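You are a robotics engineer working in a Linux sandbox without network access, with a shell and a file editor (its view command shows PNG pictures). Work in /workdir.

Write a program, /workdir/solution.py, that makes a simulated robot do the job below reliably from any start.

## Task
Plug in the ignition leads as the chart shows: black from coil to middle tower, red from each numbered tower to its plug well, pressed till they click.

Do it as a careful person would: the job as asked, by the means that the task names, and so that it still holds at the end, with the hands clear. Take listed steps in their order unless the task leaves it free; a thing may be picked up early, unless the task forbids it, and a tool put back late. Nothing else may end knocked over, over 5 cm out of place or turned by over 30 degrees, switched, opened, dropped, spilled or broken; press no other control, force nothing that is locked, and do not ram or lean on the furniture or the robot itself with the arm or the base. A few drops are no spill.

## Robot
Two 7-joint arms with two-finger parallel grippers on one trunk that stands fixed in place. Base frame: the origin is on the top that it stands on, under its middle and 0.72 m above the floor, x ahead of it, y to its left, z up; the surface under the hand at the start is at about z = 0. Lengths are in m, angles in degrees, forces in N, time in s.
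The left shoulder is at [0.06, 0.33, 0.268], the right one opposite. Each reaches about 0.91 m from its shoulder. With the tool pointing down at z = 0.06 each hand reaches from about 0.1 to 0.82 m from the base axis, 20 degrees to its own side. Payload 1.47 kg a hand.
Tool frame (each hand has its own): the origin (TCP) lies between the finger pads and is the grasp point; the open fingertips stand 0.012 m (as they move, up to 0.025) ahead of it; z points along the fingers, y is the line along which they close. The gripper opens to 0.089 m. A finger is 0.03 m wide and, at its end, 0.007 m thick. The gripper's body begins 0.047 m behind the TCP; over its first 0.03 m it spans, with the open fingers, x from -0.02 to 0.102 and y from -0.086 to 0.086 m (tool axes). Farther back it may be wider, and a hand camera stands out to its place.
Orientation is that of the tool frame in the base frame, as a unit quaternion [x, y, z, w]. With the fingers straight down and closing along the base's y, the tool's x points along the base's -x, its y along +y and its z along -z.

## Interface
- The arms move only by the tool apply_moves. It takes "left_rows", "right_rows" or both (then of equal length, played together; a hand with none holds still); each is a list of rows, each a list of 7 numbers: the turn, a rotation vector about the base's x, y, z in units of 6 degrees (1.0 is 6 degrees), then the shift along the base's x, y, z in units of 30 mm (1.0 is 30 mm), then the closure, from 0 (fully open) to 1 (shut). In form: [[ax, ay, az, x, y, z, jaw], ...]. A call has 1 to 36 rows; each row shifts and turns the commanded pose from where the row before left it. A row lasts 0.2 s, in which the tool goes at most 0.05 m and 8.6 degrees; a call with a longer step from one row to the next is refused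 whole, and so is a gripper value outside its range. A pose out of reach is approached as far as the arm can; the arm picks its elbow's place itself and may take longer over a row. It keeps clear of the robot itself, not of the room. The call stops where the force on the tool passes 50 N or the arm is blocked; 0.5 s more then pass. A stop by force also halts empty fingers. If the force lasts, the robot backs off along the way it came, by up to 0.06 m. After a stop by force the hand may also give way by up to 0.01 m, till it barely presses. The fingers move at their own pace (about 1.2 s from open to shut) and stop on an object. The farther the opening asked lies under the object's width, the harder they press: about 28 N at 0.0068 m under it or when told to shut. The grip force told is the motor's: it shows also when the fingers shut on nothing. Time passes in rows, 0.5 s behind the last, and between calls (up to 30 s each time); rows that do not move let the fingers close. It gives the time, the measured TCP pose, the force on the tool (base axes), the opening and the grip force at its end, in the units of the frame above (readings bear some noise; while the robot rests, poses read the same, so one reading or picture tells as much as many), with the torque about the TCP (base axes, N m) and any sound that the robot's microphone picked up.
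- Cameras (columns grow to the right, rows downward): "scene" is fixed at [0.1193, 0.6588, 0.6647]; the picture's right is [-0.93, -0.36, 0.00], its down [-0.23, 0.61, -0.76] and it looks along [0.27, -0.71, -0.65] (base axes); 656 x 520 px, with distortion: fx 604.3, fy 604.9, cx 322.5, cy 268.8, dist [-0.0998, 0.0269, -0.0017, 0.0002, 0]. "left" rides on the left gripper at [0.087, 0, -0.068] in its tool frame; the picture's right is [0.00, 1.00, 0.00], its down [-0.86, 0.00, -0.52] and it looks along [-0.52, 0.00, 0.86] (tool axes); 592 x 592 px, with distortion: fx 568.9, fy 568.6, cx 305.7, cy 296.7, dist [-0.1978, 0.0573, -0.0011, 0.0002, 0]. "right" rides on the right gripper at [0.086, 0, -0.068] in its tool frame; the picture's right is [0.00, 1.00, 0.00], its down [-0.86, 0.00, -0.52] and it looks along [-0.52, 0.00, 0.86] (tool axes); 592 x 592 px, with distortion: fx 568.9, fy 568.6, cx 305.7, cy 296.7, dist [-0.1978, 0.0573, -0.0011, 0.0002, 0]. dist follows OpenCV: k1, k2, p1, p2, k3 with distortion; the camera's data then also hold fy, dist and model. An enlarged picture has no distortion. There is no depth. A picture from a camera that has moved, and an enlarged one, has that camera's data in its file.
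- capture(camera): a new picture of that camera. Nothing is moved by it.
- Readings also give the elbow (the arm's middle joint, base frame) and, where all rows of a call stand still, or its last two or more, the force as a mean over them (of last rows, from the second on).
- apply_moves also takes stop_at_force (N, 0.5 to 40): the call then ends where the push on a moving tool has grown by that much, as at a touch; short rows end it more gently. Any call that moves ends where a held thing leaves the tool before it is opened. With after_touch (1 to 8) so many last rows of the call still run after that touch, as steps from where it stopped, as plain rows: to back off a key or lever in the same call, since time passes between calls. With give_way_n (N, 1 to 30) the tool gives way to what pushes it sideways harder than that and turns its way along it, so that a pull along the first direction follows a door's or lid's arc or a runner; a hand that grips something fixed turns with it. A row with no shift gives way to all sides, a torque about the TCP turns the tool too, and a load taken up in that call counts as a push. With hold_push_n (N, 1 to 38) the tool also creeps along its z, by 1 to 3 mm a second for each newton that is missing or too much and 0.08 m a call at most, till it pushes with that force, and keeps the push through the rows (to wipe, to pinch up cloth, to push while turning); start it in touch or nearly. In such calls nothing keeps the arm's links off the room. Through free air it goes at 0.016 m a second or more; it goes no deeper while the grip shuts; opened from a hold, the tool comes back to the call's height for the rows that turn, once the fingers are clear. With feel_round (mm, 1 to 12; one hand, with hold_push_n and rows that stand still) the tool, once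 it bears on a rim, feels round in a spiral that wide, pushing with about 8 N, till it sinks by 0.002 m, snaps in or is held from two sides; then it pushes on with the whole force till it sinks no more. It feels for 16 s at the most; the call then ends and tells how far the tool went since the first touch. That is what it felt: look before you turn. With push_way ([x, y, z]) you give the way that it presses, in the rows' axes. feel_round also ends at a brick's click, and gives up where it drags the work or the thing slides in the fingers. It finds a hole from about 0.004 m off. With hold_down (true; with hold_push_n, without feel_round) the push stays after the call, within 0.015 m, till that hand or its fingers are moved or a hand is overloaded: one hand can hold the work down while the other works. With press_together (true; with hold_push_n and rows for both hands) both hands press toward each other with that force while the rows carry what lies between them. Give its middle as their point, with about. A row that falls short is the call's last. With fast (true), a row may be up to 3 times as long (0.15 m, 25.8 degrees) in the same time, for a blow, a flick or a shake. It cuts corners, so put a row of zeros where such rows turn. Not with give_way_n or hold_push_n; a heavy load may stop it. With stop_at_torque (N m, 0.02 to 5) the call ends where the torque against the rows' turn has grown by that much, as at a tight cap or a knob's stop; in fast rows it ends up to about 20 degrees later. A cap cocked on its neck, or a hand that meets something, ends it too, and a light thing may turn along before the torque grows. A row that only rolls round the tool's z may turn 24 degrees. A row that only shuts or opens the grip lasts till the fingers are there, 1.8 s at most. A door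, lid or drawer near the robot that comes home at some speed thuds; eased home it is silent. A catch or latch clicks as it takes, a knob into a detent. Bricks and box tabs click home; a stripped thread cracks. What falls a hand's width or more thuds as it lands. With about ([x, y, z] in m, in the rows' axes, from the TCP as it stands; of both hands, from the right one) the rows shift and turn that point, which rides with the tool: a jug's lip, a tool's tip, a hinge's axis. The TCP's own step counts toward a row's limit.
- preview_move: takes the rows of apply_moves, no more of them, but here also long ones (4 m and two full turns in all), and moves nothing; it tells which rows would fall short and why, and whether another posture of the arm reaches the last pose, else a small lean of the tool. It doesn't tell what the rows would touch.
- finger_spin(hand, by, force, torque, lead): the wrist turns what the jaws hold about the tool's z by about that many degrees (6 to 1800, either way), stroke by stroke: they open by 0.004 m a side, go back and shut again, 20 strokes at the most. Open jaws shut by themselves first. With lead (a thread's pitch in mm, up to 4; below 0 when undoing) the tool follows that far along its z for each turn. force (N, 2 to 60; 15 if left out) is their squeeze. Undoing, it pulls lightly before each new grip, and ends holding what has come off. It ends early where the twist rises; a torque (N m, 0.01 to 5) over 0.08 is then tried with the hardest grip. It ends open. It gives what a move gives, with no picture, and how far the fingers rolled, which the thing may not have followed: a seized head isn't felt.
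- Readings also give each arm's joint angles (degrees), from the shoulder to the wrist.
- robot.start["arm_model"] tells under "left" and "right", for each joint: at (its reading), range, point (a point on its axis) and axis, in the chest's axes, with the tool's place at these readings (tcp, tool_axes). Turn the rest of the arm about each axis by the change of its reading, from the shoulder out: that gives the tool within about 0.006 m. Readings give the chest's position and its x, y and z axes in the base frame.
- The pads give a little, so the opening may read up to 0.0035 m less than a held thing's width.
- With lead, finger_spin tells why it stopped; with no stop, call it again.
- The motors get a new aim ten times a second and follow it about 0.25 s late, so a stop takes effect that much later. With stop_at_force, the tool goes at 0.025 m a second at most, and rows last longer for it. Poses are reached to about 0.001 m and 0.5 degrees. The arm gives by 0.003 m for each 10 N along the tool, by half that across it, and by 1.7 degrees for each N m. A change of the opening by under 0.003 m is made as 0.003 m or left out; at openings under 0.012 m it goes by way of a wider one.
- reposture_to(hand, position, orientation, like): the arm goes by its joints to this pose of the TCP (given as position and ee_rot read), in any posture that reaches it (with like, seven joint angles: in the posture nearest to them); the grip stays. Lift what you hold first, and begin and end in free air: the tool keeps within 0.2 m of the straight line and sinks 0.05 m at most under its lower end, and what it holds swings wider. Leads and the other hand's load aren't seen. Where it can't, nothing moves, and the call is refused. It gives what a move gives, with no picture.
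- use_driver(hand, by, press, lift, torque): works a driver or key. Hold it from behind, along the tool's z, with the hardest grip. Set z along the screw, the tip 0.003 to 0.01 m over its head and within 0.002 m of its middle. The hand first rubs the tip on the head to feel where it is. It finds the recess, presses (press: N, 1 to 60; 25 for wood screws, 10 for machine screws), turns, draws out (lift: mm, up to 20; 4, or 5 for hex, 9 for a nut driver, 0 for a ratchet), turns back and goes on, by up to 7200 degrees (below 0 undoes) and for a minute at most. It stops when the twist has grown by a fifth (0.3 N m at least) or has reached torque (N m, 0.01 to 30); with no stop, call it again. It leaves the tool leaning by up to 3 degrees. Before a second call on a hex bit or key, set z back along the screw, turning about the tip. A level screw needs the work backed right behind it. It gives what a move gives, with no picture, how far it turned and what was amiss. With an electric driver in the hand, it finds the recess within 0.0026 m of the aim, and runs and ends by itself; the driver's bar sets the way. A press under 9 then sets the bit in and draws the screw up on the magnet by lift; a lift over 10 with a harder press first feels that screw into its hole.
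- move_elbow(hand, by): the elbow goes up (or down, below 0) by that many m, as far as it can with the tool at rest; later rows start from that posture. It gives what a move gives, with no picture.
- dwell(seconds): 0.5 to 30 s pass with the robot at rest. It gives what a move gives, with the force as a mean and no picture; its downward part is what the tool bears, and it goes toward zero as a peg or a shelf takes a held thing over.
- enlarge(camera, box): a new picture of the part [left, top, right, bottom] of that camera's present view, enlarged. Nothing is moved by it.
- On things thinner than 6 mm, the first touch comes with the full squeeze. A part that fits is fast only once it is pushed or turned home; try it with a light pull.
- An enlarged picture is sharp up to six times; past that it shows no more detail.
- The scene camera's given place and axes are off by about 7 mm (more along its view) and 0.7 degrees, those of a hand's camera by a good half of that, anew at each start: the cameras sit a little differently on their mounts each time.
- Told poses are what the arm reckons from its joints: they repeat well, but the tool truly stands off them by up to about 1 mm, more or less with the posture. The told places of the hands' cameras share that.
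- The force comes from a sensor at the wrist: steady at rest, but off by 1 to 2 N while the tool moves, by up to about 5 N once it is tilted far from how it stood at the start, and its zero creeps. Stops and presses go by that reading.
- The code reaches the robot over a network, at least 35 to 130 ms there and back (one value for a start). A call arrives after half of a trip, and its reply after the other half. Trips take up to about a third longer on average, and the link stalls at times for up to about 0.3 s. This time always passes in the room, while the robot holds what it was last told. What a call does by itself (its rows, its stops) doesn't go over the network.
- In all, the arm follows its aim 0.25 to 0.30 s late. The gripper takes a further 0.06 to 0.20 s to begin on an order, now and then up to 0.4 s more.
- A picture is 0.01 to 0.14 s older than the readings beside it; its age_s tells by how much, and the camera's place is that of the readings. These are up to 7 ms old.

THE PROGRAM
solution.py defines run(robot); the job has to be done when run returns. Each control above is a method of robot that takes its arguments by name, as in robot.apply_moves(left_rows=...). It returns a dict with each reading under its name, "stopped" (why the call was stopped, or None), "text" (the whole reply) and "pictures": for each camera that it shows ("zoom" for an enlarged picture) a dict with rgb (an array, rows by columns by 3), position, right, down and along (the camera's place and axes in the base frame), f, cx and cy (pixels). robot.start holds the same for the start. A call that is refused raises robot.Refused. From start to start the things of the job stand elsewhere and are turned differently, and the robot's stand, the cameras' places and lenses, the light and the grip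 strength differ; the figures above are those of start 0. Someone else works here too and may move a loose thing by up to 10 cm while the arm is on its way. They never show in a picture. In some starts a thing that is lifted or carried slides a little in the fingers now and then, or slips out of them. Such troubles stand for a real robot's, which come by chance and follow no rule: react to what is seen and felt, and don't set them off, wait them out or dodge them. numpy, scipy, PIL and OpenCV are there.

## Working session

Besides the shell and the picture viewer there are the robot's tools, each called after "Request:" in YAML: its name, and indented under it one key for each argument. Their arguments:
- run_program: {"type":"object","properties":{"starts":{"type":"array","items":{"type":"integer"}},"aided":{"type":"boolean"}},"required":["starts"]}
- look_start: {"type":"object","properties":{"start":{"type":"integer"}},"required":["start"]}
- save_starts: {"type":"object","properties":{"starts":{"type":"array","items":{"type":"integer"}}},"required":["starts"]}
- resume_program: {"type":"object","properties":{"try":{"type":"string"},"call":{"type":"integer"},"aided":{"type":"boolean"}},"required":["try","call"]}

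Start 0 reads:
clock: 0.0
left_position: [0.394, 0.2428, 0.3272]
left_ee_rot: [0.001, 1.0, 0.0, 0.0]
left_wrist_force: [0.0, 0.0, 0.0]
left_wrist_torque: [0.0, 0.0, 0.0]
left_width: 0.0888
left_grip_force: 0.0
left_joint angles: [46.0, -29.2, -24.2, 125.3, -11.6, 81.9, -153.8]
left_elbow: [0.0048, 0.4179, 0.5472]
right_position: [0.3817, -0.0877, 0.2912]
right_ee_rot: [0.001, 1.0, 0.0, 0.0]
right_wrist_force: [0.0, 0.0, 0.0]
right_wrist_torque: [0.0, 0.0, 0.0]
right_width: 0.0888
right_grip_force: 0.1
right_joint angles: [45.4, -14.7, -7.4, 121.7, -2.0, 72.9, -141.2]
right_elbow: [0.048, -0.3522, 0.565]
chest position: [0.0001, 0.0001, 0.268]
chest axes: [[1.0, -0.0005, 0.0], [0.0005, 1.0, 0.0], [0.0, 0.0, 1.0]]
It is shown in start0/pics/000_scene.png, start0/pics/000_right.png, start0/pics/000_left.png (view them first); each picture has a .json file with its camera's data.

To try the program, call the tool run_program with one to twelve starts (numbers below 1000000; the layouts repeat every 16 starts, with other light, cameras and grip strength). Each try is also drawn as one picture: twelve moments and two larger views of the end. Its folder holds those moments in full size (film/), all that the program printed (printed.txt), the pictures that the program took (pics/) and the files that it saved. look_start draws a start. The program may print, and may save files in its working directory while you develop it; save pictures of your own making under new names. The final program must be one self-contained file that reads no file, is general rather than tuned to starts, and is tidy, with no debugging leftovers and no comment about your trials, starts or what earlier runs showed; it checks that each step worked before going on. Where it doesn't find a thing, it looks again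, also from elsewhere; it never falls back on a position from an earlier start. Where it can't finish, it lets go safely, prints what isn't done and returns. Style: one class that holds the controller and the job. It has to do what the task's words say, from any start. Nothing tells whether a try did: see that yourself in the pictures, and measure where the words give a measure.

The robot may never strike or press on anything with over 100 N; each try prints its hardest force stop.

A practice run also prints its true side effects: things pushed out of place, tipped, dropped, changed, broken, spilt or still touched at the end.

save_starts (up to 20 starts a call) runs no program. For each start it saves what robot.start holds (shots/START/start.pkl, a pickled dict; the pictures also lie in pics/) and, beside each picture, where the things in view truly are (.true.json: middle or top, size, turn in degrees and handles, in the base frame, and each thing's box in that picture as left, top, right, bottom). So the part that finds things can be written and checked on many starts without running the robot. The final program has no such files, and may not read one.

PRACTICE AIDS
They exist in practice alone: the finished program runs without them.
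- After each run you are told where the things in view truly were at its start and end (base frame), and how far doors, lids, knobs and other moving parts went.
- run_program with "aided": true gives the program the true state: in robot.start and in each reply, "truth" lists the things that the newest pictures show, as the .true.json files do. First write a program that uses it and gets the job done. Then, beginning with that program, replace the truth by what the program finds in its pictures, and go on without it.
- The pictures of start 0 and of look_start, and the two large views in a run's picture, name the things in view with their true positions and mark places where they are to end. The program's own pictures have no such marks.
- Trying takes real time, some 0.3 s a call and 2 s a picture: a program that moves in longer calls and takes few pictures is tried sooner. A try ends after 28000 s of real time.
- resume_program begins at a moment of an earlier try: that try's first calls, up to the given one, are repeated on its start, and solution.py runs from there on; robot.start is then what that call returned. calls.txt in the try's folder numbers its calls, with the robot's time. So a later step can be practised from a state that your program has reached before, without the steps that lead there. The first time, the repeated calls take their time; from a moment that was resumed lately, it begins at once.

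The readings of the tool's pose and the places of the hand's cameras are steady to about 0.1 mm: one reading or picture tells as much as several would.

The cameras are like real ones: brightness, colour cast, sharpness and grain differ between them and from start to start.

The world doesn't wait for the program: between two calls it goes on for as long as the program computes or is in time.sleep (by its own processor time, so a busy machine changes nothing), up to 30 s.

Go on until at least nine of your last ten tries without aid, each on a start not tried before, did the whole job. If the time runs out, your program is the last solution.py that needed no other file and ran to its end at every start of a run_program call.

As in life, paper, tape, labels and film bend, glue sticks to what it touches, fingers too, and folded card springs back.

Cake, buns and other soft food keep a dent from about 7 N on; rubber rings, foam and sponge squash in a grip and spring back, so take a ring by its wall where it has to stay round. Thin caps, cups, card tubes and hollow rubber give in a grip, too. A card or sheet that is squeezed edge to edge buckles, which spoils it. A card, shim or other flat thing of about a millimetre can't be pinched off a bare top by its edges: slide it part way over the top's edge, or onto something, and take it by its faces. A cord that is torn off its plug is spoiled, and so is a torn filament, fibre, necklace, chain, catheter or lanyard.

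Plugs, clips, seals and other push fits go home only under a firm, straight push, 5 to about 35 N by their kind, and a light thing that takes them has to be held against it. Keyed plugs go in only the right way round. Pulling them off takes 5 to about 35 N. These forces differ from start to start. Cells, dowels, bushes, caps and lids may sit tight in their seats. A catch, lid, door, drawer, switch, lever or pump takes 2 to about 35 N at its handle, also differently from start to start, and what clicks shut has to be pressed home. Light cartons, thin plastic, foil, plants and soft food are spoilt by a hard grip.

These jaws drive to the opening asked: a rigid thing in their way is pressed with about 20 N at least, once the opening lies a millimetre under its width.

```bash
cd /workdir; ls -laR . | head -50; cat start0/pics/*.json; nproc; free -g; python3 -c "import cv2, scipy, numpy; print(cv2.__version__, scipy.__version__, numpy.__version__)"; pip list 2>/dev/null
```

```text
.:
total 16
drwxr-xr-x  4 agent agent 4096 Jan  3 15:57 .
drwxr-xr-x 22 root  root  4096 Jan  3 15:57 ..
drwxr-xr-x  2 agent agent 4096 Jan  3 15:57 pics
drwxr-xr-x  3 agent agent 4096 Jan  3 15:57 start0

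./pics:
total 8
drwxr-xr-x 2 agent agent 4096 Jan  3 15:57 .
drwxr-xr-x 4 agent agent 4096 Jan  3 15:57 ..

./start0:
total 12
drwxr-xr-x 3 agent agent 4096 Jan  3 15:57 .
drwxr-xr-x 4 agent agent 4096 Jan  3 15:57 ..
drwxr-xr-x 2 agent agent 4096 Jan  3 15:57 pics

./start0/pics:
total 1300
drwxr-xr-x 2 agent agent   4096 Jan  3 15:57 .
drwxr-xr-x 3 agent agent   4096 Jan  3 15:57 ..
-rw-r--r-- 1 agent agent    275 Jan  1  1970 000_left.json
-rw-r--r-- 1 agent agent 483457 Jan  1  1970 000_left.png
-rw-r--r-- 1 agent agent    276 Jan  1  1970 000_right.json
-rw-r--r-- 1 agent agent 360181 Jan  1  1970 000_right.png
-rw-r--r-- 1 agent agent    278 Jan  1  1970 000_scene.json
-rw-r--r-- 1 agent agent 460216 Jan  1  1970 000_scene.png
{"position": [0.3074, 0.2421, 0.3949], "right": [0.003, 1.0, -0.0027], "down": [0.8565, -0.0011, 0.5161], "along": [0.5161, -0.0038, -0.8565], "f": 568.9, "cx": 305.7, "cy": 296.7, "fy": 568.6, "dist": [-0.1978, 0.0573, -0.0011, 0.0002, 0], "model": "radial", "age_s": 0.137}{"position": [0.2951, -0.0874, 0.3588], "right": [0.003, 1.0, -0.0025], "down": [0.8564, -0.0013, 0.5163], "along": [0.5163, -0.0036, -0.8564], "f": 568.9, "cx": 305.7, "cy": 296.7, "fy": 568.6, "dist": [-0.1978, 0.0573, -0.0011, 0.0002, 0], "model": "radial", "age_s": 0.115}{"position": [0.1193, 0.6588, 0.6647], "right": [-0.9331, -0.3596, 0.0], "down": [-0.2336, 0.6062, -0.7602], "along": [0.2734, -0.7093, -0.6497], "f": 604.3, "cx": 322.5, "cy": 268.8, "fy": 604.9, "dist": [-0.0998, 0.0269, -0.0017, 0.0002, 0], "model": "radial", "age_s": 0.108}2
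               total        used        free      shared  buff/cache   available
Mem:               3           0           3           0           0           3
Swap:              0           0           0
4.12.0 1.16.1 2.3.5
```

View /workdir/start0/pics/000_scene.png

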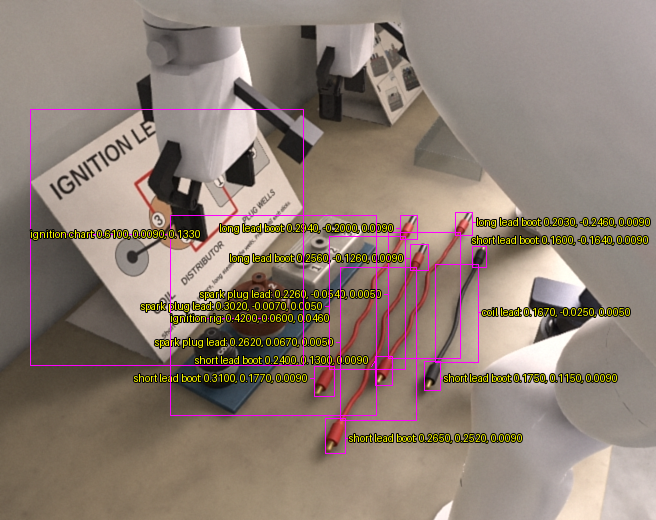

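View /workdir/start0/pics/000_right.png

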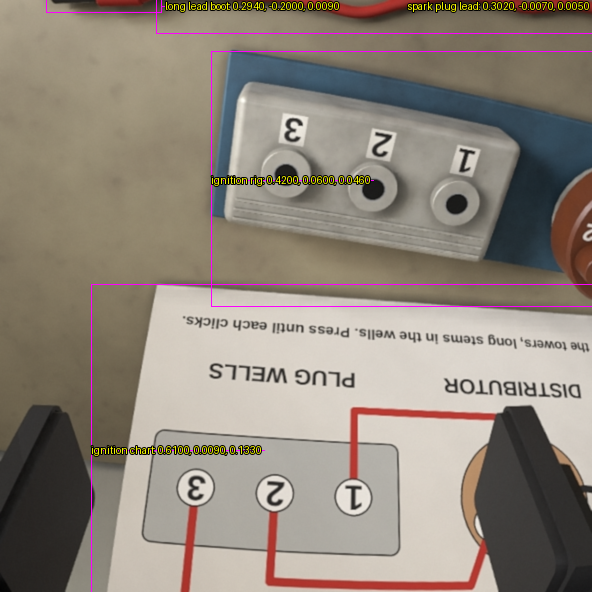

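View /workdir/start0/pics/000_left.png

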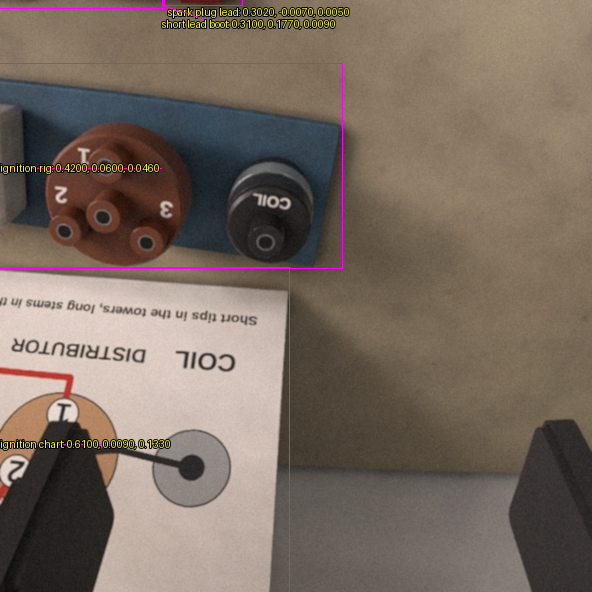

